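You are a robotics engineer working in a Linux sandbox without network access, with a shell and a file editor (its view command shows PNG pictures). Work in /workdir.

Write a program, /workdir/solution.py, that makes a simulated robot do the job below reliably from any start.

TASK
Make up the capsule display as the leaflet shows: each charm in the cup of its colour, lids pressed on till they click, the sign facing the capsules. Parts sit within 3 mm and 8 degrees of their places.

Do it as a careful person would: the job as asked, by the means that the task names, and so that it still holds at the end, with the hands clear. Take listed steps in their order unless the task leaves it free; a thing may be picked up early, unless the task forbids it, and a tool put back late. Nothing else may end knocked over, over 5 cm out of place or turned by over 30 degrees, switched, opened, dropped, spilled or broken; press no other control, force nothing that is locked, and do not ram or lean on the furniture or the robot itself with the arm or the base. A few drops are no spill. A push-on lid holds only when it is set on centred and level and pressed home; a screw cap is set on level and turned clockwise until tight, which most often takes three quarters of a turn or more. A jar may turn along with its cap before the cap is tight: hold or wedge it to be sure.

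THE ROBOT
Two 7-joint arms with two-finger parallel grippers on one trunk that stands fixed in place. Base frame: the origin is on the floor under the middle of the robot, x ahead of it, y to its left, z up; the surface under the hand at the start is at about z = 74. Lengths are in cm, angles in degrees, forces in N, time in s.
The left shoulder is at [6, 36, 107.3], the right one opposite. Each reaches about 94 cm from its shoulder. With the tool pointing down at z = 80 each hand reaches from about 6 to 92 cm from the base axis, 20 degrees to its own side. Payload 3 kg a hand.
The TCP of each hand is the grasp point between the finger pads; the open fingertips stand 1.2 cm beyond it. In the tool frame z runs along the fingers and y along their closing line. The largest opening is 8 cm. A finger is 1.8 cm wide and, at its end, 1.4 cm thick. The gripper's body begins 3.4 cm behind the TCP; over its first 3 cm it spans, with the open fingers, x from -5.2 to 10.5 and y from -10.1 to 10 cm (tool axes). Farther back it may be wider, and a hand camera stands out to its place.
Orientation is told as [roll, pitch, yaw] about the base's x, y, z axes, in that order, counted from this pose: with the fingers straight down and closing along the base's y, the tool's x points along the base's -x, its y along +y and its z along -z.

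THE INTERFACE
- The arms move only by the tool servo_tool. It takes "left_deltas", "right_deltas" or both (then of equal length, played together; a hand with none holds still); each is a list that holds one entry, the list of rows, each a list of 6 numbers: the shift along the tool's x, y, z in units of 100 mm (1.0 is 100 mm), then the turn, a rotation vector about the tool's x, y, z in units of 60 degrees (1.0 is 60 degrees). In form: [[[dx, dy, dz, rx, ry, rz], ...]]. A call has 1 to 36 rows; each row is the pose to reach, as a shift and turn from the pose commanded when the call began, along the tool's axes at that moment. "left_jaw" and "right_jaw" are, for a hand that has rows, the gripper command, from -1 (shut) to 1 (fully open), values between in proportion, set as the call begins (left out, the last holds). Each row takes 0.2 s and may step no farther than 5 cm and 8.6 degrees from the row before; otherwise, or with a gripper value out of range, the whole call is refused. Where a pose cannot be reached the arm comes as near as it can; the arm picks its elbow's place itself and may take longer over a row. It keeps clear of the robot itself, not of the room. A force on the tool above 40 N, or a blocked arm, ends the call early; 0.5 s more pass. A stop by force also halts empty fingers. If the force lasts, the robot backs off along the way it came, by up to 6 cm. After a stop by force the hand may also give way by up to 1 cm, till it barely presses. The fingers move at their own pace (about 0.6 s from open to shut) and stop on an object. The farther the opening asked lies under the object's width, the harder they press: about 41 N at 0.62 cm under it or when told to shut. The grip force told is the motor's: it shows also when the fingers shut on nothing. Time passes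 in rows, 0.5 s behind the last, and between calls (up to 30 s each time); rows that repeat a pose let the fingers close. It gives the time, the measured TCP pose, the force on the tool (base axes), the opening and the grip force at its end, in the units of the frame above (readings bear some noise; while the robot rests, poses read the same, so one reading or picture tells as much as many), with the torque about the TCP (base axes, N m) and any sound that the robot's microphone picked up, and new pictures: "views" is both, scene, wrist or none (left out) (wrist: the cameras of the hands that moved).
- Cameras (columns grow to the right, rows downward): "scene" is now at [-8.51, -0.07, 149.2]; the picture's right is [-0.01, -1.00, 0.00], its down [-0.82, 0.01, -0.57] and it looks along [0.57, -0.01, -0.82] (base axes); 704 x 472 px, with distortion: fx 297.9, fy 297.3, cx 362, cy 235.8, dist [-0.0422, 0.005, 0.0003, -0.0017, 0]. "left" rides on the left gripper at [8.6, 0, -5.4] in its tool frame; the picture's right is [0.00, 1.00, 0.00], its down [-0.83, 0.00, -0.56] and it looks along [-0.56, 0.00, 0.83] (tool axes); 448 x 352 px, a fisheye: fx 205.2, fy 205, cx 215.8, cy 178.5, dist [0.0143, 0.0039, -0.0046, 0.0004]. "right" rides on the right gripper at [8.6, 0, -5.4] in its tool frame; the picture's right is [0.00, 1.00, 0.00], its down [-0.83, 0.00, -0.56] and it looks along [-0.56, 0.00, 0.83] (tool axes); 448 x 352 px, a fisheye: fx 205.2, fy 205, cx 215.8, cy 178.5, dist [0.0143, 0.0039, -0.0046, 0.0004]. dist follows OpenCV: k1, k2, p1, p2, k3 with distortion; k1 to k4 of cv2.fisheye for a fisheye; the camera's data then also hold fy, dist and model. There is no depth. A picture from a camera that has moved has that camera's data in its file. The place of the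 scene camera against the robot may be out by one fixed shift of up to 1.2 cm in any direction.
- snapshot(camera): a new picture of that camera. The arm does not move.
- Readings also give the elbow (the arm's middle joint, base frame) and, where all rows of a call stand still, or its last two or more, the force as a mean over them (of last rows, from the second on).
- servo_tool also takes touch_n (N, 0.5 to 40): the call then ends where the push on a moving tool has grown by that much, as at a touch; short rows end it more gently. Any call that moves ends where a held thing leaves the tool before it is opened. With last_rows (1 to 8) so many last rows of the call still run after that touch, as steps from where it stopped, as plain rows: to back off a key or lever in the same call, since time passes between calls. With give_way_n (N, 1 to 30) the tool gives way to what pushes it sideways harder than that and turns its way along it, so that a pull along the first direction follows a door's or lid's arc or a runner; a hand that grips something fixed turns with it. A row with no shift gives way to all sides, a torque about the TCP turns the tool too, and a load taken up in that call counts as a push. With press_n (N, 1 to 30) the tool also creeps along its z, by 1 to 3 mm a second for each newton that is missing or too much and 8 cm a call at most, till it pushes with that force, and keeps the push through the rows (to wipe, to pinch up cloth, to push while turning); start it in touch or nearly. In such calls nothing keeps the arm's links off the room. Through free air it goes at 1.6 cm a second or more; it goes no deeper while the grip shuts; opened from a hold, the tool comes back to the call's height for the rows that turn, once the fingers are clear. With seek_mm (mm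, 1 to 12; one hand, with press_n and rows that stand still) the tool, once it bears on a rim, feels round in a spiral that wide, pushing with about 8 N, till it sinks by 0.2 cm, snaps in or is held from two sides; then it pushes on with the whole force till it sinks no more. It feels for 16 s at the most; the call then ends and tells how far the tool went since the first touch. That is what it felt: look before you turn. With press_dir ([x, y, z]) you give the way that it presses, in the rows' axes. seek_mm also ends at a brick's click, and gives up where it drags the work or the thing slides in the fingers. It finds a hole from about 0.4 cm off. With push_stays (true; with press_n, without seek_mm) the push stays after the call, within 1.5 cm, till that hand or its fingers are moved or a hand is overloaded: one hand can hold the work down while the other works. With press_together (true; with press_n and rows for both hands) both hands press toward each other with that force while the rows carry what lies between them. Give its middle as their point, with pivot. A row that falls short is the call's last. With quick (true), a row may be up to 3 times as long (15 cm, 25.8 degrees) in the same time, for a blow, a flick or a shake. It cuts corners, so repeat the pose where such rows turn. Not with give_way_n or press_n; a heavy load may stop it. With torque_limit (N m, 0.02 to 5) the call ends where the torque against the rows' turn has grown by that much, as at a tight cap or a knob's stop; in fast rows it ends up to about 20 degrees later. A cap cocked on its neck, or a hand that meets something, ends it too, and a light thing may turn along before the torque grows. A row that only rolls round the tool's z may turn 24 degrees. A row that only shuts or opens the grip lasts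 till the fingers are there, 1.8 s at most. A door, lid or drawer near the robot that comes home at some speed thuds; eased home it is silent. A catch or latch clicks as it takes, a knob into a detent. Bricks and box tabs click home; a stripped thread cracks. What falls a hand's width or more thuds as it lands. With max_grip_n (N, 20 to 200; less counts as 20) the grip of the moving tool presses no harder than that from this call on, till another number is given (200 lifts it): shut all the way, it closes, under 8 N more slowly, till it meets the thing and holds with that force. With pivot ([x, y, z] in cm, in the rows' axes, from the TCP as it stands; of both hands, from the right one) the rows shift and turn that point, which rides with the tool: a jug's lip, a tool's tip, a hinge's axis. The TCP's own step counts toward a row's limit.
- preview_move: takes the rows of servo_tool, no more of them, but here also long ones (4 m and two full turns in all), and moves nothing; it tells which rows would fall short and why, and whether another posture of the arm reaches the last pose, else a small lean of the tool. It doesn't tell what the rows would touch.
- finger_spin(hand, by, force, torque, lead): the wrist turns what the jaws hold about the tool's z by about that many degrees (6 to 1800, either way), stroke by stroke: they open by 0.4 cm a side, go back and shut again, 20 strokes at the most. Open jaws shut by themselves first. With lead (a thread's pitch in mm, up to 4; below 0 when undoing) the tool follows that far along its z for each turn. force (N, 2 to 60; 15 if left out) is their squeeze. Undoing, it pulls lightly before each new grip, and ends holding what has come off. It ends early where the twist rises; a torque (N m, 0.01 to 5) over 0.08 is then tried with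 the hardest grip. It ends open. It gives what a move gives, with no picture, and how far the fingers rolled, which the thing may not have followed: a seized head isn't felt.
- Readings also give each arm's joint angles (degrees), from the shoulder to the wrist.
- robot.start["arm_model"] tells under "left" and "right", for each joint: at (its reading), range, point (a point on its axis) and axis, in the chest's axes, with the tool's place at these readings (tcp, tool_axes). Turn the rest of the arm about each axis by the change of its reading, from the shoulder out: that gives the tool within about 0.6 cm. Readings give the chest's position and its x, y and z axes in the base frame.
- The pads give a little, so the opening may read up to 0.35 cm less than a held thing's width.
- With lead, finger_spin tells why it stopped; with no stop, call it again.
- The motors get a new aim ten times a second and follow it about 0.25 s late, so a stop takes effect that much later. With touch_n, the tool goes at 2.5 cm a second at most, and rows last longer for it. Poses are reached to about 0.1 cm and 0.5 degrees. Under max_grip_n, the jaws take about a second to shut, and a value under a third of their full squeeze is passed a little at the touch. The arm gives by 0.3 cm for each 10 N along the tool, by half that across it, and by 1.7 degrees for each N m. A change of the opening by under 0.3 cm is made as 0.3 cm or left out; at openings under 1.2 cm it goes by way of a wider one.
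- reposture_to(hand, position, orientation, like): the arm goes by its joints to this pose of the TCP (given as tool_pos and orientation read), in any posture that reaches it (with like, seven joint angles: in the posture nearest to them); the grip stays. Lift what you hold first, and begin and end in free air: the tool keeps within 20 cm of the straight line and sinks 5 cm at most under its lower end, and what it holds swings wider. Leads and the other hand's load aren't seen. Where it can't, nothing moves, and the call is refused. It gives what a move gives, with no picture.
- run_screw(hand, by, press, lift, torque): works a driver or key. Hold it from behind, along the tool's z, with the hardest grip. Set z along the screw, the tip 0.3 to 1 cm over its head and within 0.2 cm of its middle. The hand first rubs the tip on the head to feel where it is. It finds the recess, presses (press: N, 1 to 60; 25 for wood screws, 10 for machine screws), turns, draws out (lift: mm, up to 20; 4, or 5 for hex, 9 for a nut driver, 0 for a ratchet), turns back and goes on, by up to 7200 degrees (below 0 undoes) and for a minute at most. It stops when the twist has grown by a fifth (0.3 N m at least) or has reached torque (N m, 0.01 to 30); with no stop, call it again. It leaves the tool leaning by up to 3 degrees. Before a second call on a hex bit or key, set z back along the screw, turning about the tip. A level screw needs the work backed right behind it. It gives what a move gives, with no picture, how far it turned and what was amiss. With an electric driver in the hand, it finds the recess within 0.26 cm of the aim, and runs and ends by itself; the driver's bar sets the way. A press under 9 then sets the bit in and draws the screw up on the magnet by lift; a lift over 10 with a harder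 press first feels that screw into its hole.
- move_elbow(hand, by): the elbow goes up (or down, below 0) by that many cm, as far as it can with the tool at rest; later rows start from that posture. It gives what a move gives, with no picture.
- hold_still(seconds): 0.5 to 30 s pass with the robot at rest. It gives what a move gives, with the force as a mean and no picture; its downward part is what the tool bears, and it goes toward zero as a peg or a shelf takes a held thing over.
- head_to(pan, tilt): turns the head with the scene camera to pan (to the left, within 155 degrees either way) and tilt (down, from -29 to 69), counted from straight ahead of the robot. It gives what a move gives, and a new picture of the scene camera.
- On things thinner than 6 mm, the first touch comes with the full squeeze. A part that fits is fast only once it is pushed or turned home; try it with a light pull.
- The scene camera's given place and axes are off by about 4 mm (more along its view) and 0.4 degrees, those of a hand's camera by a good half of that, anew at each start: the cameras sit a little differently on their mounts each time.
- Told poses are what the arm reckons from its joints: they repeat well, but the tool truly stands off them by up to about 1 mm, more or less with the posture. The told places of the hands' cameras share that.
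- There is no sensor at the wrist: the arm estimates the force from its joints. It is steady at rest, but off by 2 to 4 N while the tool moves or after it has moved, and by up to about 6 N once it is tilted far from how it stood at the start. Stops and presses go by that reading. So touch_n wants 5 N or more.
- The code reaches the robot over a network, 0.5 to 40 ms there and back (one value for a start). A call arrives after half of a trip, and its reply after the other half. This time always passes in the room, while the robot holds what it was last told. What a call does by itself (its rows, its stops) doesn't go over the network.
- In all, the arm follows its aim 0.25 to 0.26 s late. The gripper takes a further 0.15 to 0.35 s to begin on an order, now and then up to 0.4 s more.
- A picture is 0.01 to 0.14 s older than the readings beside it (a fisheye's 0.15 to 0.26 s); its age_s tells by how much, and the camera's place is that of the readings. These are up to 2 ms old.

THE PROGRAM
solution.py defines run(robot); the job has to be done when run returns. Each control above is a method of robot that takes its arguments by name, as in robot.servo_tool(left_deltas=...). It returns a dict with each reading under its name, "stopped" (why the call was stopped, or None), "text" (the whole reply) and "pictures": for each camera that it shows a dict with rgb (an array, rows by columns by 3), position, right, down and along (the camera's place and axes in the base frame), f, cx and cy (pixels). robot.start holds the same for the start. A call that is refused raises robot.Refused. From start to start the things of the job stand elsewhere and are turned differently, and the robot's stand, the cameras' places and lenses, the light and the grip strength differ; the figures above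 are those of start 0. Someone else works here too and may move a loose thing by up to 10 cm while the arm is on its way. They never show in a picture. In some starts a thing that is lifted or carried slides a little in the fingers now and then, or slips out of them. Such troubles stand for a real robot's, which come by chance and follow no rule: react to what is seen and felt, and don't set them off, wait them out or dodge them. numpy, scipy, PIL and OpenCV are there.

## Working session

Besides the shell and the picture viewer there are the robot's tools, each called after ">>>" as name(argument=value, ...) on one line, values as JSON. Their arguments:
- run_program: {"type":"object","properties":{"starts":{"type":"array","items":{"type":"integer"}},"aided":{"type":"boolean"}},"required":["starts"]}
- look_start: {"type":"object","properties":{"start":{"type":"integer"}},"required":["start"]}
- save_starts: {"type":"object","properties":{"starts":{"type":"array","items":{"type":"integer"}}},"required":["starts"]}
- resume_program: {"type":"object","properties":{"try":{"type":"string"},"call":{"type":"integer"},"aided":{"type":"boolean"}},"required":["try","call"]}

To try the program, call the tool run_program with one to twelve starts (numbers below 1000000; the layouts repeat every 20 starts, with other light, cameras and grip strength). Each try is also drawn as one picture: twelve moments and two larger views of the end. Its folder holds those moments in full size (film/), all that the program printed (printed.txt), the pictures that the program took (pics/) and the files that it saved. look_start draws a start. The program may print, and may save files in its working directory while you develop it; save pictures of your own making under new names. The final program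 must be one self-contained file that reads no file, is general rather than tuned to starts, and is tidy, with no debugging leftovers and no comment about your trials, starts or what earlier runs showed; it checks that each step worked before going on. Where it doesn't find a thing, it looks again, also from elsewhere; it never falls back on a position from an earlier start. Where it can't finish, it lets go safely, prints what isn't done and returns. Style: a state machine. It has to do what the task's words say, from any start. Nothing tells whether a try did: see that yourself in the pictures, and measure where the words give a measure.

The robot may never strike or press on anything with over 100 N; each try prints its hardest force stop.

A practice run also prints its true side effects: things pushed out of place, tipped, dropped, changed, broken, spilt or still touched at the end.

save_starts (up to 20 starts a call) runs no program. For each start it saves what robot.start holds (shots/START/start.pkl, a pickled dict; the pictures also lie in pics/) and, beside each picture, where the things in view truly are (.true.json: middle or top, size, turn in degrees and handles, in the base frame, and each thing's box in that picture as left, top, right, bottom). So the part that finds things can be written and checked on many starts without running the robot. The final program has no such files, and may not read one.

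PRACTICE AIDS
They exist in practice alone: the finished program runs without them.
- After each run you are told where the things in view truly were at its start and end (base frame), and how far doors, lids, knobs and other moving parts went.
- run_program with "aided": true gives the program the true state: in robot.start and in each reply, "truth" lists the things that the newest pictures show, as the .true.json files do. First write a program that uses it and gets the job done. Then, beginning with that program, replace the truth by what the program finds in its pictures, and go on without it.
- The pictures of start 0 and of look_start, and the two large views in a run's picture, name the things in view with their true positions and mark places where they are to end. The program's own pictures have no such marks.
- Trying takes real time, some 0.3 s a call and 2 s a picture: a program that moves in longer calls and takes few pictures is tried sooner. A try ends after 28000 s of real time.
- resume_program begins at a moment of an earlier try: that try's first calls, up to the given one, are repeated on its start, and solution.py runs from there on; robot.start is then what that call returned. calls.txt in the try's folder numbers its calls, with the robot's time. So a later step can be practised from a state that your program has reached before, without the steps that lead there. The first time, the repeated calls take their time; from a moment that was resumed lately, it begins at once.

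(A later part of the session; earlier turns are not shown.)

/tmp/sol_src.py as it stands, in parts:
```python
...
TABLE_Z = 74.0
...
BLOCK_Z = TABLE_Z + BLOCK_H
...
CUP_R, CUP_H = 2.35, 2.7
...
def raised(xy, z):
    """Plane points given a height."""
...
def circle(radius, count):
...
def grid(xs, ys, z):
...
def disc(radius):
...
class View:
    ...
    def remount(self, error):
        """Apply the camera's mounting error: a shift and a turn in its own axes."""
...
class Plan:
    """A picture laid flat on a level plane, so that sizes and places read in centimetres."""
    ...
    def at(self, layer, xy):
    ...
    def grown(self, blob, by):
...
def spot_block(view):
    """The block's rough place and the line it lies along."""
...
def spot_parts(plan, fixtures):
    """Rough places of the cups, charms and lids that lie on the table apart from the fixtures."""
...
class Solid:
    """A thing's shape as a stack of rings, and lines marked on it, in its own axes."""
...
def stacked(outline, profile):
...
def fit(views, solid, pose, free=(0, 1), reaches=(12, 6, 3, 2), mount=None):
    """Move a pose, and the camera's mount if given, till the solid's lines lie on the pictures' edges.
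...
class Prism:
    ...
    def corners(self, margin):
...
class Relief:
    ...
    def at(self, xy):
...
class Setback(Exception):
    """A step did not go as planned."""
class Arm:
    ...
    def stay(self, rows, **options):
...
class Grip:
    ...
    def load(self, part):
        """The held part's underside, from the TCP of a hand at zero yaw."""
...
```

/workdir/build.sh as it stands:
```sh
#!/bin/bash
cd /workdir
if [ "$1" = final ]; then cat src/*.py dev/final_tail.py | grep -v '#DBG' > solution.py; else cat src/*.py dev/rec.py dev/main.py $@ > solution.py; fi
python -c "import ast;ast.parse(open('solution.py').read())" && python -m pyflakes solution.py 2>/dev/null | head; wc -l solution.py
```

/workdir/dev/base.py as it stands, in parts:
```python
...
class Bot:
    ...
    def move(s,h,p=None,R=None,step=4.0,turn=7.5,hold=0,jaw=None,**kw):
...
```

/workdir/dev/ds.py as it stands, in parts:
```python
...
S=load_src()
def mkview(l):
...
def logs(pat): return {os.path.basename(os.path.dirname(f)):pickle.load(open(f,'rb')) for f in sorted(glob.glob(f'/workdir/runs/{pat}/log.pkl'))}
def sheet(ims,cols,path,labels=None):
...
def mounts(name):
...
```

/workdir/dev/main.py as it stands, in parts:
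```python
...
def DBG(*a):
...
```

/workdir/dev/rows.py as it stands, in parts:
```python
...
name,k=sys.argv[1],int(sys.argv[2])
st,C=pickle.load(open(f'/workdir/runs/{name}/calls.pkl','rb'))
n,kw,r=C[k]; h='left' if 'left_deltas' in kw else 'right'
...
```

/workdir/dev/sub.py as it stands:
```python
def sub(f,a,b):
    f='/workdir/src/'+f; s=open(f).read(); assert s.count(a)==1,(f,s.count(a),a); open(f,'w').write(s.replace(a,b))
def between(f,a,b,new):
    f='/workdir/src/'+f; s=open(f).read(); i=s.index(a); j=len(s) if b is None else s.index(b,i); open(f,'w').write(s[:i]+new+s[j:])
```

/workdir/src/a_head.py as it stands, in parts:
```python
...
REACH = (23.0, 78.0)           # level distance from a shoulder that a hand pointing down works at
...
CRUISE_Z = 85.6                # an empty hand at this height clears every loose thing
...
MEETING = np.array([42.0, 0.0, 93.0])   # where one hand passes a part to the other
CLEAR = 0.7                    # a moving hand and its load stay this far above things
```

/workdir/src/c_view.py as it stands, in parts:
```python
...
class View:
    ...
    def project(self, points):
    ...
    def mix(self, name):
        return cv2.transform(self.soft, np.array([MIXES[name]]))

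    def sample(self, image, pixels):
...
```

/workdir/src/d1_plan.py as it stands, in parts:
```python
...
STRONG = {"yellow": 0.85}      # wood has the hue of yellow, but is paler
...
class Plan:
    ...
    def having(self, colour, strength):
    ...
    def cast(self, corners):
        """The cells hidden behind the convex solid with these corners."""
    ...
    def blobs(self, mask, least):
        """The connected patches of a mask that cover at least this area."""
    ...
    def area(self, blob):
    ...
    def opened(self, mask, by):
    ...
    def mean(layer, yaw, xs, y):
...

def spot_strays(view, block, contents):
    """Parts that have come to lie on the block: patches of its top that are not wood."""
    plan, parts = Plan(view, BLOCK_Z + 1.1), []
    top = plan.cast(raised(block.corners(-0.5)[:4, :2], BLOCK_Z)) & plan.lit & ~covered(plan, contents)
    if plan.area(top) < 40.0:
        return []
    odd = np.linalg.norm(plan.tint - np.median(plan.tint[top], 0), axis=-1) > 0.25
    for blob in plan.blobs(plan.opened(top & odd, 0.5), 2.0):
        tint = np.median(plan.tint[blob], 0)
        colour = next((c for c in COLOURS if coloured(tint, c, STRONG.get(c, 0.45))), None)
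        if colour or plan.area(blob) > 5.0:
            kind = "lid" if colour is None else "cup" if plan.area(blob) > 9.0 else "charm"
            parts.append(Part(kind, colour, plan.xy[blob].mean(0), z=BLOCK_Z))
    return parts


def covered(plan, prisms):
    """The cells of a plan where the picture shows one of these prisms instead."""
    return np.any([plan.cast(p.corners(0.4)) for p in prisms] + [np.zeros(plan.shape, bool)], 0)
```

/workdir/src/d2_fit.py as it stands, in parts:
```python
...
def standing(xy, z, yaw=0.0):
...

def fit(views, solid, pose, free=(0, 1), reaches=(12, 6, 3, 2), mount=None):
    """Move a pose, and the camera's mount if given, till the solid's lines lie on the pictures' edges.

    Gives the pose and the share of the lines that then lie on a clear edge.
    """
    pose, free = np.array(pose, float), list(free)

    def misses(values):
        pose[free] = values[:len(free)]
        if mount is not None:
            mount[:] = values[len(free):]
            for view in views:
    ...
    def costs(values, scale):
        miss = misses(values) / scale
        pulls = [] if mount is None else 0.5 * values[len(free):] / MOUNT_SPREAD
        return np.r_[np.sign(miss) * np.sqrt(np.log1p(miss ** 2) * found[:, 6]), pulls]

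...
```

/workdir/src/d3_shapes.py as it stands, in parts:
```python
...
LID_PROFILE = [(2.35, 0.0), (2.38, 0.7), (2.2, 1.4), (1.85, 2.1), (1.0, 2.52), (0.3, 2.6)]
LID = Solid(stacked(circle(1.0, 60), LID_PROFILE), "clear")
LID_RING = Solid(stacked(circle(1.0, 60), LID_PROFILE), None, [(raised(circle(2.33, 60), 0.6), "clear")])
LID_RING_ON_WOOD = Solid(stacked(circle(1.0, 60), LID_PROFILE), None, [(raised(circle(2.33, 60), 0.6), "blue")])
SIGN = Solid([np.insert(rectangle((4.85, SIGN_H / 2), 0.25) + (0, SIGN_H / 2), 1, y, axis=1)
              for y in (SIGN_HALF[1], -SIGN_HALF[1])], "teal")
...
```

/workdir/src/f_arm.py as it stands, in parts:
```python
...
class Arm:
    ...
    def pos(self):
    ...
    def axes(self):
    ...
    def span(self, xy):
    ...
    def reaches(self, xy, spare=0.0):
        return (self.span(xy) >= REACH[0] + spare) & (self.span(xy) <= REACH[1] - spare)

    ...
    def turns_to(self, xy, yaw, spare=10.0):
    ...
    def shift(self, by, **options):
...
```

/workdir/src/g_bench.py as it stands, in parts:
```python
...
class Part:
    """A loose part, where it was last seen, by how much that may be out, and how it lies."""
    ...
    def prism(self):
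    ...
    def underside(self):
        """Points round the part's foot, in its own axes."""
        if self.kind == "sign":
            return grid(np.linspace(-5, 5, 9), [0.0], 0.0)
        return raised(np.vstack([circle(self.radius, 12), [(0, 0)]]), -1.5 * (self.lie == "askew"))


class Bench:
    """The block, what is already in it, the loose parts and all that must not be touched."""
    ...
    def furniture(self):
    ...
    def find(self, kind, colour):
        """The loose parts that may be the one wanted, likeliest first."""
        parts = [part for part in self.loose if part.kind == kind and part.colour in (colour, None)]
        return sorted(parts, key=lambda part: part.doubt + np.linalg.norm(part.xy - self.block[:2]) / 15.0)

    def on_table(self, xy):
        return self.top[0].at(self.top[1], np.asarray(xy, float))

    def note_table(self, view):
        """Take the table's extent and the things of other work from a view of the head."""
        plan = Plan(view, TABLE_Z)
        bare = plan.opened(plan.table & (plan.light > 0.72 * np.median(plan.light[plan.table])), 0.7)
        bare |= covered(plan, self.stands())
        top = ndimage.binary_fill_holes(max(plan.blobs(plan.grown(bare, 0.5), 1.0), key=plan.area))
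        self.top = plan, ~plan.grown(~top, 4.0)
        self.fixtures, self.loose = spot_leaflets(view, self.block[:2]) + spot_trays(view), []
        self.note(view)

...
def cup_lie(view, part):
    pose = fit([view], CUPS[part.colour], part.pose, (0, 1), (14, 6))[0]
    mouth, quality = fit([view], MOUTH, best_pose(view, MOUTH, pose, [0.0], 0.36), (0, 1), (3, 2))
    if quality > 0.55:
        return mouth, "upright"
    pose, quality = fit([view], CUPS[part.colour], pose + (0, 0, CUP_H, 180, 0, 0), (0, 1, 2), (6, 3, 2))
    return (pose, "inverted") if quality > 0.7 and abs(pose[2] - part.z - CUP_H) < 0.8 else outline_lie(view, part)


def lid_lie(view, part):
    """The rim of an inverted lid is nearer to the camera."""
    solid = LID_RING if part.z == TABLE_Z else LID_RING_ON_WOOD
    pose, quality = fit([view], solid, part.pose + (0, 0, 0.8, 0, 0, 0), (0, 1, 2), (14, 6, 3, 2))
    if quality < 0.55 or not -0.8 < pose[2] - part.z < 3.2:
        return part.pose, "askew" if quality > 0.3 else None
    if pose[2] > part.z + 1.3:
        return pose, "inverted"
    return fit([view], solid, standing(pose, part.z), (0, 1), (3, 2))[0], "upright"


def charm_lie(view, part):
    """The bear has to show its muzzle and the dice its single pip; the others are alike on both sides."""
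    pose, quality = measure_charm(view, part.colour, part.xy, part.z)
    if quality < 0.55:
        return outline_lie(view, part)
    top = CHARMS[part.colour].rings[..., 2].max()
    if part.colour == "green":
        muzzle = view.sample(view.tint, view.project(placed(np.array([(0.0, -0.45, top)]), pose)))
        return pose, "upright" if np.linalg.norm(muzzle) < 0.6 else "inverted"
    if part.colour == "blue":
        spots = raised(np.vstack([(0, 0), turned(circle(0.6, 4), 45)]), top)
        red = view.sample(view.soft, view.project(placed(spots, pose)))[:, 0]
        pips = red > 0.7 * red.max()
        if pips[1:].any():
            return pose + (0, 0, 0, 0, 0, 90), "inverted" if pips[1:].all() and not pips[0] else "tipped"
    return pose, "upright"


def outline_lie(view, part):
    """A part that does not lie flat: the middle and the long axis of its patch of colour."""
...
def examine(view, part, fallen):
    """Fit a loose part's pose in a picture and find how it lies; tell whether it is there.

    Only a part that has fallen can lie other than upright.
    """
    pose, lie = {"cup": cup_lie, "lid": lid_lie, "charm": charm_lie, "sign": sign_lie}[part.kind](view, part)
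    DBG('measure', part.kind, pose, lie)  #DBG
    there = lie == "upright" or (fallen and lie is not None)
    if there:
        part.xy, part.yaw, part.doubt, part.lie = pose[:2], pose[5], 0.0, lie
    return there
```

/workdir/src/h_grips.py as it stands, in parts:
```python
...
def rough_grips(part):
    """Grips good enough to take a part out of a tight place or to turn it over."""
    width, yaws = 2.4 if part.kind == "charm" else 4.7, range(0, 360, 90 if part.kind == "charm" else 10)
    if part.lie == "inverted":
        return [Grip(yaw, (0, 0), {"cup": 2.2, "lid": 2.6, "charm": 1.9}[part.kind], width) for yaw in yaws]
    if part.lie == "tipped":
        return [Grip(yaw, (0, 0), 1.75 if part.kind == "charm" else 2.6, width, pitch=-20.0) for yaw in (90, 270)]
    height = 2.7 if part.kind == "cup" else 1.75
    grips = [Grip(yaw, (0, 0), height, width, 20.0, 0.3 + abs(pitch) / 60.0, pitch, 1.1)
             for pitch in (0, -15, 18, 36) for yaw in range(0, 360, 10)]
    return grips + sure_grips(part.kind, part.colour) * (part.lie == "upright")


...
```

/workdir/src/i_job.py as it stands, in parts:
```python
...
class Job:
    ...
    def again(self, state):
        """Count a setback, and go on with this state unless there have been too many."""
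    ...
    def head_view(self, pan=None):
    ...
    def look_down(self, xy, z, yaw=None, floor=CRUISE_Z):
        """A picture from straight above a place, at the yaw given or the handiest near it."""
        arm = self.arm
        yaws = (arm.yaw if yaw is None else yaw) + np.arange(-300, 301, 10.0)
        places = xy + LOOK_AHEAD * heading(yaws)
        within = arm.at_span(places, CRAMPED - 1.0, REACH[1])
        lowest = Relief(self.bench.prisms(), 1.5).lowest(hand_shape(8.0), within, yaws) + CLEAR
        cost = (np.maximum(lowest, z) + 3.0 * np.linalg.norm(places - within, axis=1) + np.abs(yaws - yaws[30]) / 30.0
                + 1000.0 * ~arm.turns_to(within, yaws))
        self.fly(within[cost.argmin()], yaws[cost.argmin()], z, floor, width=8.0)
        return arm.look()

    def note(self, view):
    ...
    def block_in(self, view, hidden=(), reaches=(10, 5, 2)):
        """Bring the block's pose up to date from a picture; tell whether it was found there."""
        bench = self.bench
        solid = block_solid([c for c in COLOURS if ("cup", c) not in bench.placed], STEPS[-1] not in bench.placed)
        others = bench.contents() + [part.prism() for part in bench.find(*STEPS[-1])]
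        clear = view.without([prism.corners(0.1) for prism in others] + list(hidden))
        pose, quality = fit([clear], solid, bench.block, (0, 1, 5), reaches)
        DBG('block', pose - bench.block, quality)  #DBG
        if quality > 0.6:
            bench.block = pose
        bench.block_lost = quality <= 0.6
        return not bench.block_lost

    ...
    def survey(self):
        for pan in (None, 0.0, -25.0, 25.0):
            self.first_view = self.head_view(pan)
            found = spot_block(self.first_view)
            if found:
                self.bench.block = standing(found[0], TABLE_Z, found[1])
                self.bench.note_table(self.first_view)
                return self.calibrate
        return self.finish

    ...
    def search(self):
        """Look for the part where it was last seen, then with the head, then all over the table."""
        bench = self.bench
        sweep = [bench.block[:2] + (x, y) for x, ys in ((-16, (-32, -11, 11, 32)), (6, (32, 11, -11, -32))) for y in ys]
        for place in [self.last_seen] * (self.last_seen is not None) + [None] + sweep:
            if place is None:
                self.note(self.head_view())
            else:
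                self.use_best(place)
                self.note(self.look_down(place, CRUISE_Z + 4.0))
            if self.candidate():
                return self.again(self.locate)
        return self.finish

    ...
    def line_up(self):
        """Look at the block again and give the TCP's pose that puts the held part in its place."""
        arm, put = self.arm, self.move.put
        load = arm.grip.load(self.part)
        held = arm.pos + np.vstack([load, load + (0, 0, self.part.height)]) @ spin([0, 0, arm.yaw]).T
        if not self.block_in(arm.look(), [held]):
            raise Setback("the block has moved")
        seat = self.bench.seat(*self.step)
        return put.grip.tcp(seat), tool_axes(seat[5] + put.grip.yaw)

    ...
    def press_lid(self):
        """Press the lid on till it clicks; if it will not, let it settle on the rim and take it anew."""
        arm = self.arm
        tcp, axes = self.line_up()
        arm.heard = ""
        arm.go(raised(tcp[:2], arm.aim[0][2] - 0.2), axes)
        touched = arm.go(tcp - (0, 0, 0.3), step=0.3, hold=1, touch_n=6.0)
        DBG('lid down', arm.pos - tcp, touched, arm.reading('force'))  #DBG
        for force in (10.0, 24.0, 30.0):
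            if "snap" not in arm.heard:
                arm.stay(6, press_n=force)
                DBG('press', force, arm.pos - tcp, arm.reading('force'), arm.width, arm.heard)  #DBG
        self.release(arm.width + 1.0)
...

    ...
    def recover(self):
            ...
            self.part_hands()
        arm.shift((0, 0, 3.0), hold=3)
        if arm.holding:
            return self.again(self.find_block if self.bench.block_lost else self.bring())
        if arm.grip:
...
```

View /workdir/v/a.png

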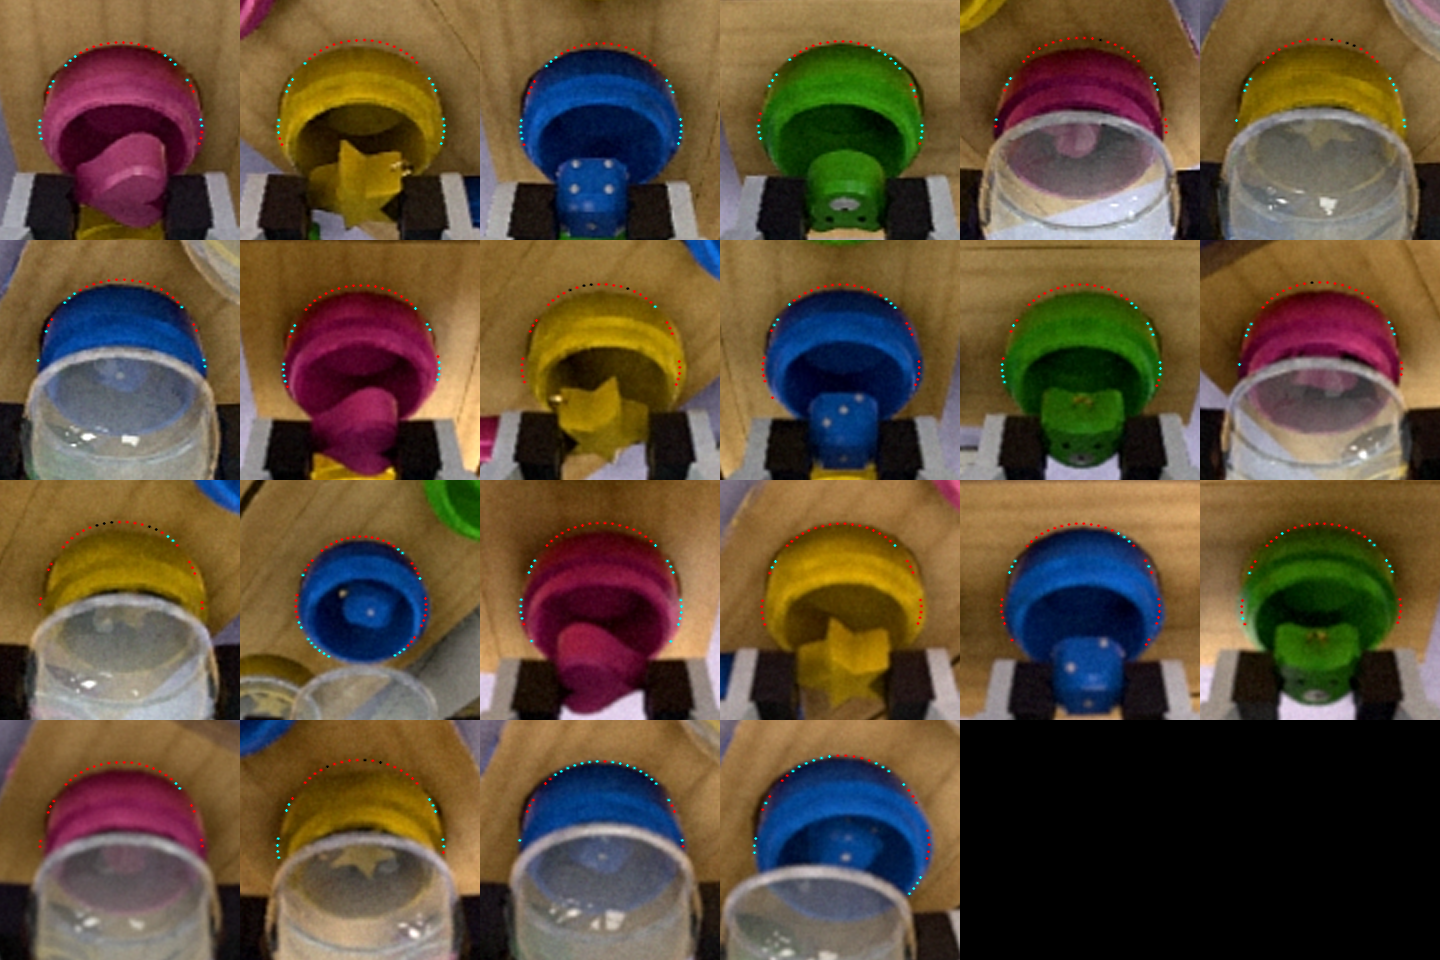

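```bash
cd /workdir/dev && cat > /tmp/ed.py <<'E'
from sub import *
sub('d2_fit.py','reaches=(12, 6, 3, 2), mount=None):','reaches=(12, 6, 3, 2), mount=None, damping=0.0):')
sub('d2_fit.py','''    Gives the pose and the share''','''    Damping keeps a shift that the lines hardly bear on from drifting.
    Gives the pose and the share''')
sub('d2_fit.py','''        return np.r_[np.sign(miss) * np.sqrt(np.log1p(miss ** 2) * found[:, 6]), pulls]''','''        return np.r_[np.sign(miss) * np.sqrt(np.log1p(miss ** 2) * found[:, 6]), pulls, damping * (values - start)[:2] / reach]''')
sub('i_job.py','(0, 1, 5), reaches)','(0, 1, 5), reaches, damping=50.0)')
# table edge
sub('g_bench.py','''    def on_table(self, xy):
        return self.top[0].at(self.top[1], np.asarray(xy, float))''','''    def on_table(self, xy, margin=4.0):
        plan, inset = self.top
        return plan.at(inset, np.asarray(xy, float)) > margin''')
sub('g_bench.py','self.top = plan, ~plan.grown(~top, 4.0)','self.top = plan, plan.CELL * ndimage.distance_transform_edt(top)')
# reach
sub('f_arm.py','''        return (self.span(xy) >= REACH[0] + spare) & (self.span(xy) <= REACH[1] - spare)''','''        """Whether the hand can work here without meeting the other arm at its home."""
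        other = np.min([np.linalg.norm(np.asarray(xy) * (1, -1) - place, axis=-1) for place in (self.shoulder, self.home[:2])], 0)
        return (np.minimum(self.span(xy), other) >= REACH[0] + spare) & (self.span(xy) <= REACH[1] - spare)''')
sub('i_job.py','+ 1000.0 * ~arm.turns_to(within, yaws))','+ 1000.0 * ~(arm.turns_to(within, yaws) & arm.reaches(within, -0.1)))')
sub('i_job.py','''        arm.shift((0, 0, 3.0), hold=3)
''','''        arm.shift((0, 0, np.clip(CRUISE_Z - arm.pos[2], 0.0, 3.0)), hold=3)
''')
sub('i_job.py','''        self.note(self.look_down(place, CRUISE_Z + 4.0))
        return self.again(self.choose)''','''        self.note(self.head_view())
        return self.again(self.choose)''')
# loads may slide
sub('g_bench.py','''        """Points round the part's foot, in its own axes."""
        if self.kind == "sign":
            return grid(np.linspace(-5, 5, 9), [0.0], 0.0)
        return raised(np.vstack([circle(self.radius, 12), [(0, 0)]]), -1.5 * (self.lie == "askew"))''','''        """Points round the part's foot in its own axes, as low as they may get in the hand."""
        low = -SAG[self.kind] - 1.5 * (self.lie == "askew")
        if self.kind == "sign":
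            return grid(np.linspace(-5, 5, 9), [0.0], low)
        return raised(np.vstack([circle(self.radius, 12), [(0, 0)]]), low)''')
sub('a_head.py','CLEAR = 0.7 ','SAG = {"cup": 0.6, "charm": 0.2, "lid": 0.9, "sign": 0.9}   # room for a part to slide down in the fingers\nCLEAR = 0.7 ')
sub('i_job.py','''        held = arm.pos + np.vstack([load, load + (0, 0, self.part.height)]) @''','''        held = arm.pos + np.vstack([load, load + (0, 0, self.part.height + SAG[self.part.kind])]) @''')
sub('i_job.py','(10.0, 24.0, 30.0)','(10.0, 24.0, 28.0)')
E
PYTHONPATH=. python /tmp/ed.py; cat > t_false.py <<'E'
from ds import *
np.set_printoptions(precision=1,suppress=True,linewidth=200)
# spotted parts that are not in the truth, and how far inside the table they lie
for name,log in logs(sys.argv[1]).items():
    M=mounts(name); st,C=pickle.load(open(f'/workdir/runs/{name}/calls.pkl','rb'))
    b=S.Bench(); v=mkview(log[0]); xy,yaw=S.spot_block(v); b.block=S.standing(xy,74,yaw); b.note_table(v)
    allT=[t for l in log for t in l['truth'] or []]
    print(name,'inset of true parts',sorted(round(float(b.top[0].at(b.top[1],np.array(t['centre'][:2]))),1) for t in log[0]['truth'] if 'caps' in t['name'] or 'charm' in t['name'])[:3],[ (p.xy,p.half) for p in b.fixtures if not p.rise])
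    for k,l in enumerate(log):
        if not l['tag'].split()[0] in('survey','calibrate','locate','search'): continue
        v=mkview(l).remount(M.get(l['cam'],np.zeros(6)))
        for p in S.spot_parts(S.Plan(v,75.1),b.furniture()+[q.prism() for q in b.find('sign','teal')]):
            if np.linalg.norm(p.xy-xy)<56 and not any(p.kind in t['name'] and np.linalg.norm(p.xy-t['centre'][:2])<2.5 for t in allT): print('  ',k,p.kind,p.colour,p.xy,'inset',round(float(b.top[0].at(b.top[1],p.xy)),1))
E
python t_false.py '014*' | cut -c1-200 | head -70
```

```text
014_start0 inset of true parts [5.5, 5.8, 6.5] []
   0 lid None [53.2 50.2] inset 0.0
   15 lid None [21.8 41.8] inset 0.2
   15 lid None [21.9 35.5] inset 0.5
   15 lid None [21.8 31.6] inset 0.0
   22 lid None [53.2 50.5] inset 0.0
   38 lid None [ 21.  -21.7] inset 0.0
   89 lid None [20.8 20.8] inset 0.0
   90 lid None [20.6 23.8] inset 0.0
   90 lid None [20.8 33.1] inset 0.0
014_start2 inset of true parts [0.0, 4.0, 5.0] [(array([50.8, 53.1]), (9.775, 9.65)), (array([82. , 61.8]), (13.15, 10.4))]
   3 lid None [ 39.  -24.2] inset 8.2
   8 lid None [ 38.9 -24. ] inset 8.5
   46 lid None [27.  -0.1] inset 0.0
   50 lid None [27.2  2.5] inset 0.0
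   51 lid None [27.  11.7] inset 0.0
   57 lid None [27.1 16.1] inset 0.0
   89 charm yellow [64.8 23.8] inset 8.2
   89 charm yellow [64. -3.] inset 4.8
   91 cup green [64.9 23.4] inset 7.9
   92 charm yellow [65.  23.5] inset 7.9
   92 lid None [64.7 -7.1] inset 1.3
   93 cup yellow [64.8 22.3] inset 6.8
014_start7 inset of true parts [0.0, 2.3, 3.2] [(array([57.1, 38.6]), (10.025, 9.775))]
   1 cup yellow [ 54.5 -13.4] inset 21.2
   2 charm green [56.4 16.3] inset 23.2
   3 cup yellow [ 53.6 -11.9] inset 20.2
   3 lid None [ 33.4 -16.2] inset 0.2
   4 cup yellow [ 53.6 -14.1] inset 20.2
   4 lid None [33.1 -7.9] inset 0.0
   5 cup yellow [ 54.5 -12.3] inset 21.2
   7 cup yellow [ 53.8 -13.6] inset 20.5
   8 cup yellow [ 53.7 -11.7] inset 20.5
   54 lid None [31.6  9.5] inset 0.0
   60 charm yellow [ 54.7 -22.6] inset 18.0
   66 charm yellow [ 54.  -18.3] inset 20.8
   82 charm yellow [ 54.  -18.5] inset 20.8
   82 lid None [62.5  8.9] inset 21.8
   83 charm yellow [ 54.4 -19.3] inset 20.7
```

```bash
cd /workdir/dev && cat > /tmp/ed.py <<'E'
from sub import *
sub('g_bench.py','''key=lambda part: part.doubt + np.linalg.norm(part.xy - self.block[:2]) / 15.0)''','''key=lambda part: part.doubt + np.linalg.norm(part.xy - self.block[:2]) / 15.0
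                      + 3.0 * ~self.on_table(part.xy, 1.5))''')
E
PYTHONPATH=. python /tmp/ed.py; cat > t_ring.py <<'E'
from ds import *
from scipy import ndimage
ims=[]
for n,k in (('014_start7',78),('014_start2',87),('014_start7',72),('013_start2',15),('014_start0',88)):
    l=pickle.load(open(f'/workdir/runs/{n}/log.pkl','rb'))[k]; v=mkview(l)
    lo=np.log(v.soft.min(-1)+25)
    ridge=cv2.morphologyEx(lo,cv2.MORPH_TOPHAT,S.disc(4))
    sl=np.s_[0:220,100:340]
    ims+=[cv2.resize(x[sl].astype(np.float32),None,fx=1.25,fy=1.25) for x in (v.rgb,(lo-3.2)*110,ridge*600)]
sheet([ims[3*i+j] for j in range(3) for i in range(5)],5,'../v/a.png')
E
python t_ring.py
```

```text
(no output)
```

View /workdir/v/a.png

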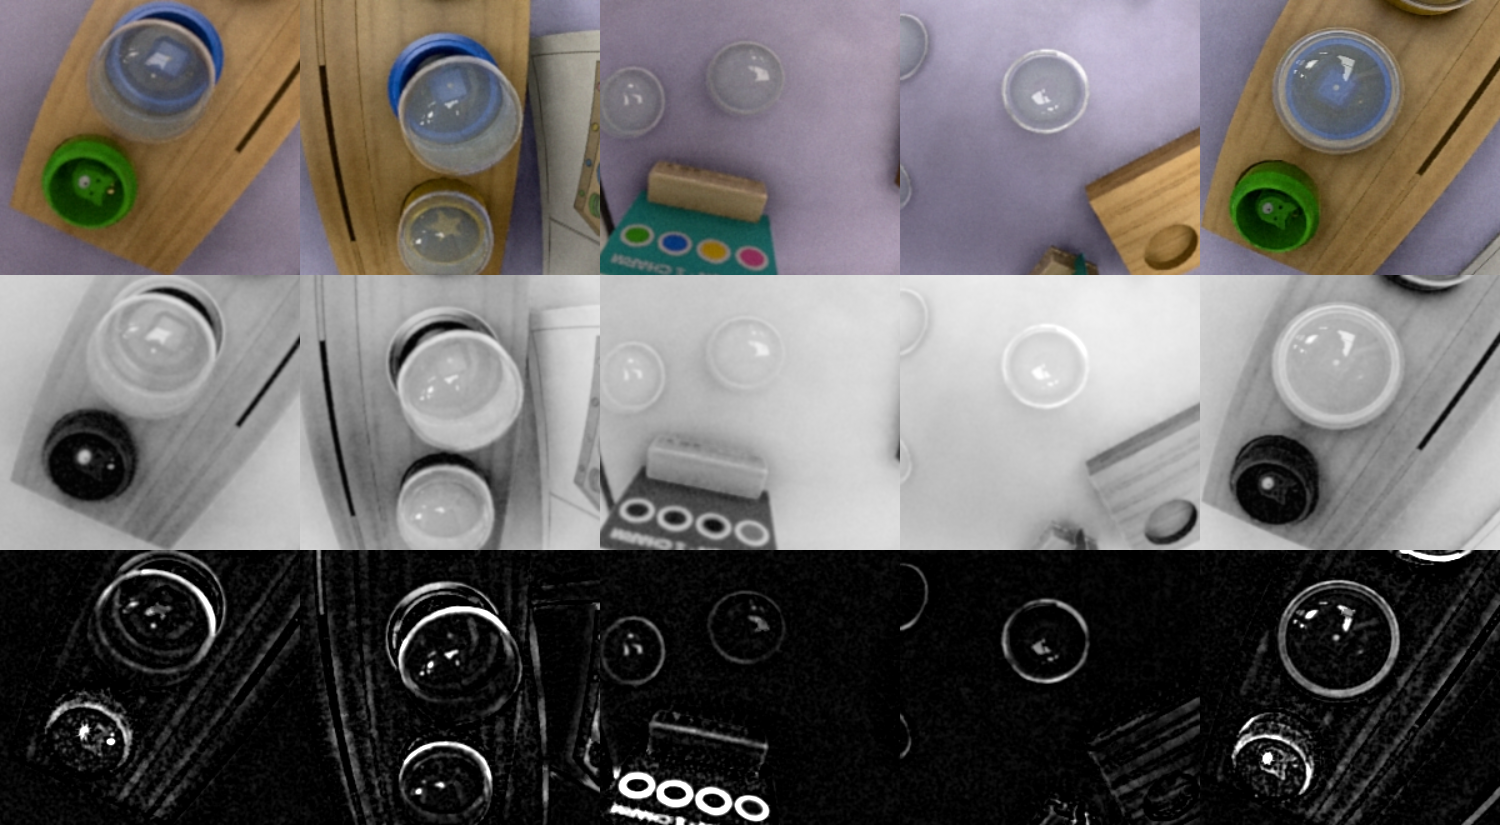

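```bash
cd /workdir/dev && cat > /tmp/ed.py <<'E'
from sub import *
sub('c_view.py','''        return cv2.transform(''','''        return self.soft.min(-1) if name == "pale" else cv2.transform(''')
between('d3_shapes.py','LID = Solid(','LID_RING = ','LID = Solid(stacked(circle(1.0, 60), LID_PROFILE), "pale")\n')
between('d3_shapes.py','LID_RING_ON_WOOD','SIGN = Solid','')
between('g_bench.py','def lid_lie(','def charm_lie(','''def lid_lie(view, part):
    """A lid's size in the picture tells how high its rim is: an inverted one has it on top."""
    if part.z > TABLE_Z:
        pose, quality = fit([view], LID, part.pose, (0, 1, 2), (20, 12, 6, 3))
        return pose, "askew" if quality > 0.35 else None
    pose, quality = fit([view], LID_RING, part.pose + (0, 0, 0.8, 0, 0, 0), (0, 1, 2), (14, 6, 3, 2))
    if quality < 0.55 or not -0.8 < pose[2] - part.z < 3.2:
        return part.pose, "askew" if quality > 0.3 else None
    if pose[2] > part.z + 1.3:
        return standing(pose, part.z), "inverted"
    return fit([view], LID_RING, standing(pose, part.z), (0, 1), (3, 2))[0], "upright"


''')
sub('g_bench.py','''    return (pose, "inverted") if quality > 0.7 and abs(pose[2] - part.z - CUP_H) < 0.8 else outline_lie(view, part)''','''    if quality > 0.7 and abs(pose[2] - part.z - CUP_H) < 0.8:
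        return standing(pose, part.z), "inverted"
    return outline_lie(view, part)''')
sub('g_bench.py','''        part.xy, part.yaw, part.doubt, part.lie = pose[:2], pose[5], 0.0, lie
''','''        part.xy, part.yaw, part.doubt, part.lie = pose[:2], pose[5], 0.0, lie
        part.z = max(pose[2], min(part.z, BLOCK_Z))
''')
between('d1_plan.py','def spot_strays(','def covered(','''def spot_strays(view, block, contents):
    """Parts that have come to lie on the block: pale or coloured patches on its top."""
    plan = Plan(view, BLOCK_Z + 1.1)
    top = plan.cast(raised(block.corners(-0.5)[:4, :2], BLOCK_Z)) & plan.lit
    wood = top & ~covered(plan, contents)
    if plan.area(wood) < 40.0:
        return []
    parts = [Part("cup" if plan.area(blob) > 8.0 else "charm", colour, plan.xy[blob].mean(0), z=BLOCK_Z)
             for colour in COLOURS for blob in plan.blobs(plan.opened(wood & plan.having(colour, STRONG.get(colour, 0.45)), 0.3), 1.5)]
    palest = view.sample(view.mix("pale"), view.project(raised(plan.xy, plan.z)))
    pale = top & (palest > 1.45 * np.median(palest[wood])) & ~covered(plan, [p for p in contents if p.top > BLOCK_Z + CUP_H])
    return parts + [Part("lid", None, plan.xy[blob].mean(0), z=BLOCK_Z + 0.8) for blob in plan.blobs(plan.opened(pale, 0.6), 6.0)]


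''')
sub('h_grips.py','''    height = 2.7 if part.kind == "cup" else 1.75
''','''    height = {"cup": 2.7, "lid": 1.5, "charm": 1.75}[part.kind]
''')
E
PYTHONPATH=. python /tmp/ed.py; cat > e_fault.py <<'E'


# ---- experiment: let parts fall on the way
_RNG=np.random.default_rng()
FAULTS=Counter()
class Job(Job):
    def carry(self):
        arm=self.arm
        if self.step[0] not in FAULT_KINDS or FAULTS[self.step]>=1 or self.move.spot is not None: return super().carry()
        FAULTS[self.step]+=1
        plain=arm.follow
        def cut(poses,**kw):
            del arm.follow
            d=np.array([np.linalg.norm(p[0][:2]-poses[-1][0][:2]) for p in poses])
            want=_RNG.uniform(0.5,FAULT_FAR); k=max(2,int(np.abs(d-want).argmin()))
            plain(poses[:k+1],**kw)
            if d[k]<1.6: plain([(arm.aim[0]+raised(_RNG.normal(0,0.7,2),0.),arm.aim[1])])
            DBG('FAULT',d[k],arm.pos)
            arm.stay(4,width=arm.width+1.0); arm.shift((0,0,2.5)); arm.stay(6,width=0.0)
            raise Setback('injected')
        arm.follow=cut
        return super().carry()
FAULT_KINDS=('cup','charm','lid'); FAULT_FAR=8.0
E
cat > ev.sh <<'E'
#!/bin/bash
# events of runs
for d in /workdir/runs/$1; do echo "== $(basename $d): $(tail -1 $d/printed.txt | cut -c1-150)"; awk '/^-- /{st=$2" "$3$4" c"$6" p"$8} /RAISED|FAULT|SETBACK/{print "  "st":"substr($0,4,90)} /measure.*(inverted|tipped|askew|None)/{print "  "st":"substr($0,4,90)}' $d/debug.txt | tr -d "'" | uniq | head -${2:-40}; done
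E
chmod +x ev.sh; cd ..; ./build.sh dev/e_fault.py
```

```text
1785 solution.py
```

>>> run_program(starts=[1,9,13], aided=true)

```text
start 1: the program ran to its end; ended at 664 s after 374 calls; force stops 0; side effects: none; picture: runs/015_start1/film.png
truly, at the start (base frame, cm): capsule display block middle [48.4, 5.6, 75.2], turned -91.0 degrees; capsule cup middle [36.8, -5.8, 75.3], turned 152.0 degrees; heart charm middle [29.7, -2.0, 74.6], turned 28.0 degrees; capsule cup middle [55.5, 24.4, 75.3], turned 69.0 degrees; star charm middle [36.7, 4.4, 74.6], turned 123.0 degrees; capsule cup middle [38.0, 27.3, 75.3], turned -179.0 degrees; dice charm middle [32.0, -17.4, 74.8], turned -58.0 degrees; capsule cup middle [60.5, 33.5, 75.3], turned 122.0 degrees; bear charm middle [53.6, 36.3, 74.6], turned 177.0 degrees; capsule sign middle [49.8, -22.9, 78.8], turned -74.0 degrees; capsule lid middle [39.1, -15.4, 75.3], turned -92.0 degrees; capsule lid middle [59.3, -11.7, 75.3], turned -105.0 degrees; capsule lid middle [29.2, -24.9, 75.3], turned 171.0 degrees; capsule lid middle [40.5, -25.9, 75.3], turned 87.0 degrees; bead loop middle [89.9, 29.5, 104.1], turned -86.0 degrees; sign rest middle [49.8, -22.9, 75.1], turned -74.0 degrees
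truly, at the end (base frame, cm): capsule display block middle [48.4, 5.6, 75.2], turned -91.0 degrees; capsule cup middle [28.9, 11.5, 75.3], turned -101.0 degrees; heart charm middle [29.7, -2.0, 74.6], turned 28.0 degrees; capsule cup middle [55.5, 24.4, 75.3], turned 69.0 degrees; star charm middle [36.7, 4.4, 74.6], turned 123.0 degrees; capsule cup middle [38.0, 27.3, 75.3], turned -179.0 degrees; dice charm middle [32.0, -17.4, 74.8], turned -58.0 degrees; capsule cup middle [60.5, 33.5, 75.3], turned 122.0 degrees; bear charm middle [53.6, 36.3, 74.6], turned 177.0 degrees; capsule sign middle [49.8, -22.9, 78.8], turned -74.0 degrees; capsule lid middle [39.1, -15.4, 75.3], turned -92.0 degrees; capsule lid middle [59.3, -11.7, 75.3], turned -105.0 degrees; capsule lid middle [29.2, -24.9, 75.3], turned 171.0 degrees; capsule lid middle [40.5, -25.9, 75.3], turned 87.0 degrees; screw-on key ring middle [39.9, 46.5, 77.0], turned -90.0 degrees; star bead middle [40.0, 51.2, 75.4], turned -90.0 degrees
Not done: pink cup, yellow cup, blue cup, green cup, pink charm, yellow charm, blue charm, green charm, pink lid, yellow lid, blue lid, green lid, teal sign

start 9: the program ran to its end; ended at 721 s after 455 calls; force stops 0; side effects: none; picture: runs/015_start9/film.png
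truly, at the start (base frame, cm): capsule display block middle [49.5, 6.0, 75.2], turned -90.0 degrees; capsule cup middle [41.3, 34.3, 75.3], turned 167.0 degrees; heart charm middle [27.9, 5.1, 74.6], turned 4.0 degrees; capsule cup middle [36.1, 13.3, 75.3], turned 99.0 degrees; star charm middle [61.5, 8.2, 74.6], turned 176.0 degrees; capsule cup middle [37.9, 21.5, 75.3], turned -94.0 degrees; dice charm middle [28.2, 14.5, 74.8], turned 107.0 degrees; capsule cup middle [45.8, 25.7, 75.3], turned -18.0 degrees; bear charm middle [27.0, 21.7, 74.6], turned 9.0 degrees; capsule sign middle [46.9, -19.2, 78.8], turned -70.0 degrees; capsule lid middle [28.3, -14.1, 75.3], turned -152.0 degrees; capsule lid middle [59.9, -12.5, 75.3], turned -90.0 degrees; capsule lid middle [36.1, 2.8, 75.3], turned -37.0 degrees; capsule lid middle [36.6, -28.1, 75.3], turned 163.0 degrees; cracked bead middle [51.1, 46.6, 75.6], turned -95.0 degrees; bead loop middle [89.9, 38.5, 104.1], turned -91.0 degrees
truly, at the end (base frame, cm): capsule display block middle [49.5, 6.0, 75.2], turned -90.0 degrees; capsule cup middle [47.7, 16.2, 76.7], turned 140.0 degrees; heart charm middle [27.9, 5.1, 74.6], turned 4.0 degrees; capsule cup middle [54.5, 30.8, 75.3], turned 105.0 degrees; star charm middle [61.5, 8.2, 74.6], turned 176.0 degrees; capsule cup middle [37.9, 21.5, 75.3], turned -94.0 degrees; dice charm middle [28.2, 14.5, 74.8], turned 107.0 degrees; capsule cup middle [45.8, 25.7, 75.3], turned -18.0 degrees; bear charm middle [27.0, 21.7, 74.6], turned 9.0 degrees; capsule sign middle [46.9, -19.2, 78.8], turned -70.0 degrees; capsule lid middle [28.3, -14.1, 75.3], turned -152.0 degrees; capsule lid middle [59.9, -12.5, 75.3], turned -90.0 degrees; capsule lid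 middle [36.1, 2.8, 75.3], turned -37.0 degrees; capsule lid middle [36.6, -28.1, 75.3], turned 163.0 degrees; screw-on key ring middle [39.9, 46.5, 77.0], turned -90.0 degrees; star bead middle [40.0, 51.2, 75.4], turned -90.0 degrees
Not done: yellow cup, blue cup, green cup, pink charm, yellow charm, blue charm, green charm, pink lid, yellow lid, blue lid, green lid, teal sign

start 13: the program ran to its end; ended at 703 s after 395 calls; force stops 0; side effects: none; picture: runs/015_start13/film.png
truly, at the start (base frame, cm): capsule display block middle [53.4, -3.0, 75.2], turned 91.0 degrees; capsule cup middle [32.8, 21.6, 75.3], turned 84.0 degrees; heart charm middle [57.3, 22.7, 74.6], turned -159.0 degrees; capsule cup middle [27.6, 10.5, 75.3], turned 7.0 degrees; star charm middle [37.8, -14.9, 74.6], turned 34.0 degrees; capsule cup middle [44.4, 31.4, 75.3], turned -53.0 degrees; dice charm middle [37.8, -19.1, 74.8], turned 170.0 degrees; capsule cup middle [45.2, 19.6, 75.3], turned 96.0 degrees; bear charm middle [63.8, 28.8, 74.6], turned -140.0 degrees; capsule sign middle [48.2, -26.6, 78.8], turned -90.0 degrees; capsule lid middle [29.7, -30.4, 75.3], turned -124.0 degrees; capsule lid middle [40.1, -28.0, 75.3], turned 99.0 degrees; capsule lid middle [28.8, -19.9, 75.3], turned -104.0 degrees; capsule lid middle [39.8, -4.6, 75.3], turned 130.0 degrees; bead loop middle [89.9, 24.5, 104.1], turned -86.0 degrees; bead loop middle [89.9, 33.5, 104.1], turned -91.0 degrees
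truly, at the end (base frame, cm): capsule display block middle [53.4, -3.0, 75.2], turned 91.0 degrees; capsule cup middle [39.4, 7.0, 75.3], turned 75.0 degrees; heart charm middle [57.3, 22.7, 74.6], turned -159.0 degrees; capsule cup middle [27.6, 10.5, 75.3], turned 7.0 degrees; star charm middle [37.8, -14.9, 74.6], turned 34.0 degrees; capsule cup middle [44.4, 31.4, 75.3], turned -53.0 degrees; dice charm middle [37.8, -19.1, 74.8], turned 170.0 degrees; capsule cup middle [45.2, 19.6, 75.3], turned 96.0 degrees; bear charm middle [63.8, 28.8, 74.6], turned -140.0 degrees; capsule sign middle [48.2, -26.6, 78.8], turned -90.0 degrees; capsule lid middle [29.7, -30.4, 75.3], turned -124.0 degrees; capsule lid middle [40.1, -28.0, 75.3], turned 99.0 degrees; capsule lid middle [28.8, -19.9, 75.3], turned -104.0 degrees; capsule lid middle [39.8, -4.6, 75.3], turned 130.0 degrees; letter bead middle [39.9, 55.4, 75.6], turned -95.0 degrees; flower bead middle [39.9, 50.8, 75.4], turned -90.0 degrees
Not done: pink cup, yellow cup, blue cup, green cup, pink charm, yellow charm, blue charm, green charm, pink lid, yellow lid, blue lid, green lid, teal sign
```

```bash
cd /workdir/dev; ./ev.sh '015*' 22
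```

```text
== 015_start1: Not done: pink cup, yellow cup, blue cup, green cup, pink charm, yellow charm, blue charm, green charm, pink lid, yellow lid, blue lid, green lid, tea
  carry (cup,pink) c34 p13: FAULT 4.48 [46.91 11.33 80.54]
  carry (cup,pink) c34 p13: RAISED injected
  recover (cup,pink) c38 p13: SETBACK 2 check_cup
  check_cup (cup,pink) c39 p13: SETBACK 3 search
  search (cup,pink) c41 p14: SETBACK 4 locate
  approach (cup,pink) c45 p16: measure cup [46.87 10.35 76.5   0.    0.    0.  ] inverted
  approach (cup,pink) c45 p16: SETBACK 5 locate
  locate (cup,pink) c47 p17: measure cup [46.88 10.31 76.5   0.    0.    0.  ] inverted
  approach (cup,pink) c49 p18: measure cup [46.92 10.34 76.5   0.    0.    0.  ] inverted
  set_down (cup,pink) c71 p21: SETBACK 6 locate
  locate (cup,pink) c74 p21: measure cup [33.27 13.01 74.    0.    0.    0.  ] inverted
  approach (cup,pink) c76 p22: measure cup [33.26 12.99 74.    0.    0.    0.  ] inverted
  set_down (cup,pink) c99 p25: SETBACK 7 locate
  set_down (cup,pink) c115 p29: SETBACK 8 locate
  set_down (cup,pink) c130 p33: SETBACK 9 locate
  set_down (cup,pink) c145 p37: SETBACK 10 locate
  set_down (cup,pink) c160 p41: SETBACK 11 locate
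  set_down (cup,pink) c175 p45: SETBACK 12 locate
  set_down (cup,pink) c190 p49: SETBACK 13 locate
  set_down (cup,pink) c205 p53: SETBACK 14 locate
  set_down (cup,pink) c220 p57: SETBACK 15 locate
  set_down (cup,pink) c235 p61: SETBACK 16 locate
== 015_start13: Not done: pink cup, yellow cup, blue cup, green cup, pink charm, yellow charm, blue charm, green charm, pink lid, yellow lid, blue lid, green lid, tea
  carry (cup,pink) c34 p13: FAULT 5.88 [54.31 -7.49 80.49]
  carry (cup,pink) c34 p13: RAISED injected
  recover (cup,pink) c38 p13: SETBACK 2 search
  search (cup,pink) c39 p13: SETBACK 3 locate
  locate (cup,pink) c41 p14: measure cup [54.65 -6.87 76.5   0.    0.    0.  ] inverted
  approach (cup,pink) c43 p15: measure cup [54.66 -6.93 76.5   0.    0.    0.  ] inverted
  set_down (cup,pink) c64 p18: SETBACK 4 locate
  locate (cup,pink) c67 p18: measure cup [39.5   7.21 74.    0.    0.    0.  ] inverted
  approach (cup,pink) c69 p19: measure cup [39.46  7.24 74.    0.    0.    0.  ] inverted
  set_down (cup,pink) c90 p22: SETBACK 5 locate
  set_down (cup,pink) c106 p26: SETBACK 6 locate
  set_down (cup,pink) c121 p30: SETBACK 7 locate
  set_down (cup,pink) c136 p34: SETBACK 8 locate
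  set_down (cup,pink) c151 p38: SETBACK 9 locate
  set_down (cup,pink) c166 p42: SETBACK 10 locate
  set_down (cup,pink) c181 p46: SETBACK 11 locate
  set_down (cup,pink) c196 p50: SETBACK 12 locate
  set_down (cup,pink) c211 p54: SETBACK 13 locate
  set_down (cup,pink) c226 p58: SETBACK 14 locate
  set_down (cup,pink) c241 p62: SETBACK 15 locate
  set_down (cup,pink) c256 p66: SETBACK 16 locate
  set_down (cup,pink) c271 p70: SETBACK 17 locate
== 015_start9: Not done: yellow cup, blue cup, green cup, pink charm, yellow charm, blue charm, green charm, pink lid, yellow lid, blue lid, green lid, teal sign
  carry (cup,pink) c34 p13: FAULT 5.75 [51.41 20.47 80.48]
  carry (cup,pink) c34 p13: RAISED injected
  recover (cup,pink) c38 p13: SETBACK 2 search
  search (cup,pink) c39 p13: SETBACK 3 locate
  locate (cup,pink) c41 p14: measure cup [  50.21   21.89   74.      0.      0.   -178.6 ] askew
  approach (cup,pink) c43 p15: measure cup [  50.18   21.81   74.      0.      0.   -175.2 ] askew
  set_down (cup,pink) c53 p18: SETBACK 4 locate
  locate (cup,pink) c56 p18: measure cup [54.5 31.  74.   0.   0.   0. ] None
  locate (cup,pink) c56 p18: SETBACK 5 locate
  set_down (cup,yellow) c90 p29: SETBACK 1 locate
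  set_down (cup,yellow) c105 p33: SETBACK 2 locate
  set_down (cup,yellow) c120 p37: SETBACK 3 locate
  set_down (cup,yellow) c135 p41: SETBACK 4 locate
  set_down (cup,yellow) c150 p45: SETBACK 5 locate
  set_down (cup,yellow) c165 p49: SETBACK 6 locate
  set_down (cup,yellow) c180 p53: SETBACK 7 locate
  set_down (cup,yellow) c195 p57: SETBACK 8 locate
  set_down (cup,yellow) c210 p61: SETBACK 9 locate
  set_down (cup,yellow) c225 p65: SETBACK 10 locate
  set_down (cup,yellow) c240 p69: SETBACK 11 locate
  set_down (cup,yellow) c255 p73: SETBACK 12 locate
  set_down (cup,yellow) c270 p77: SETBACK 13 locate
```

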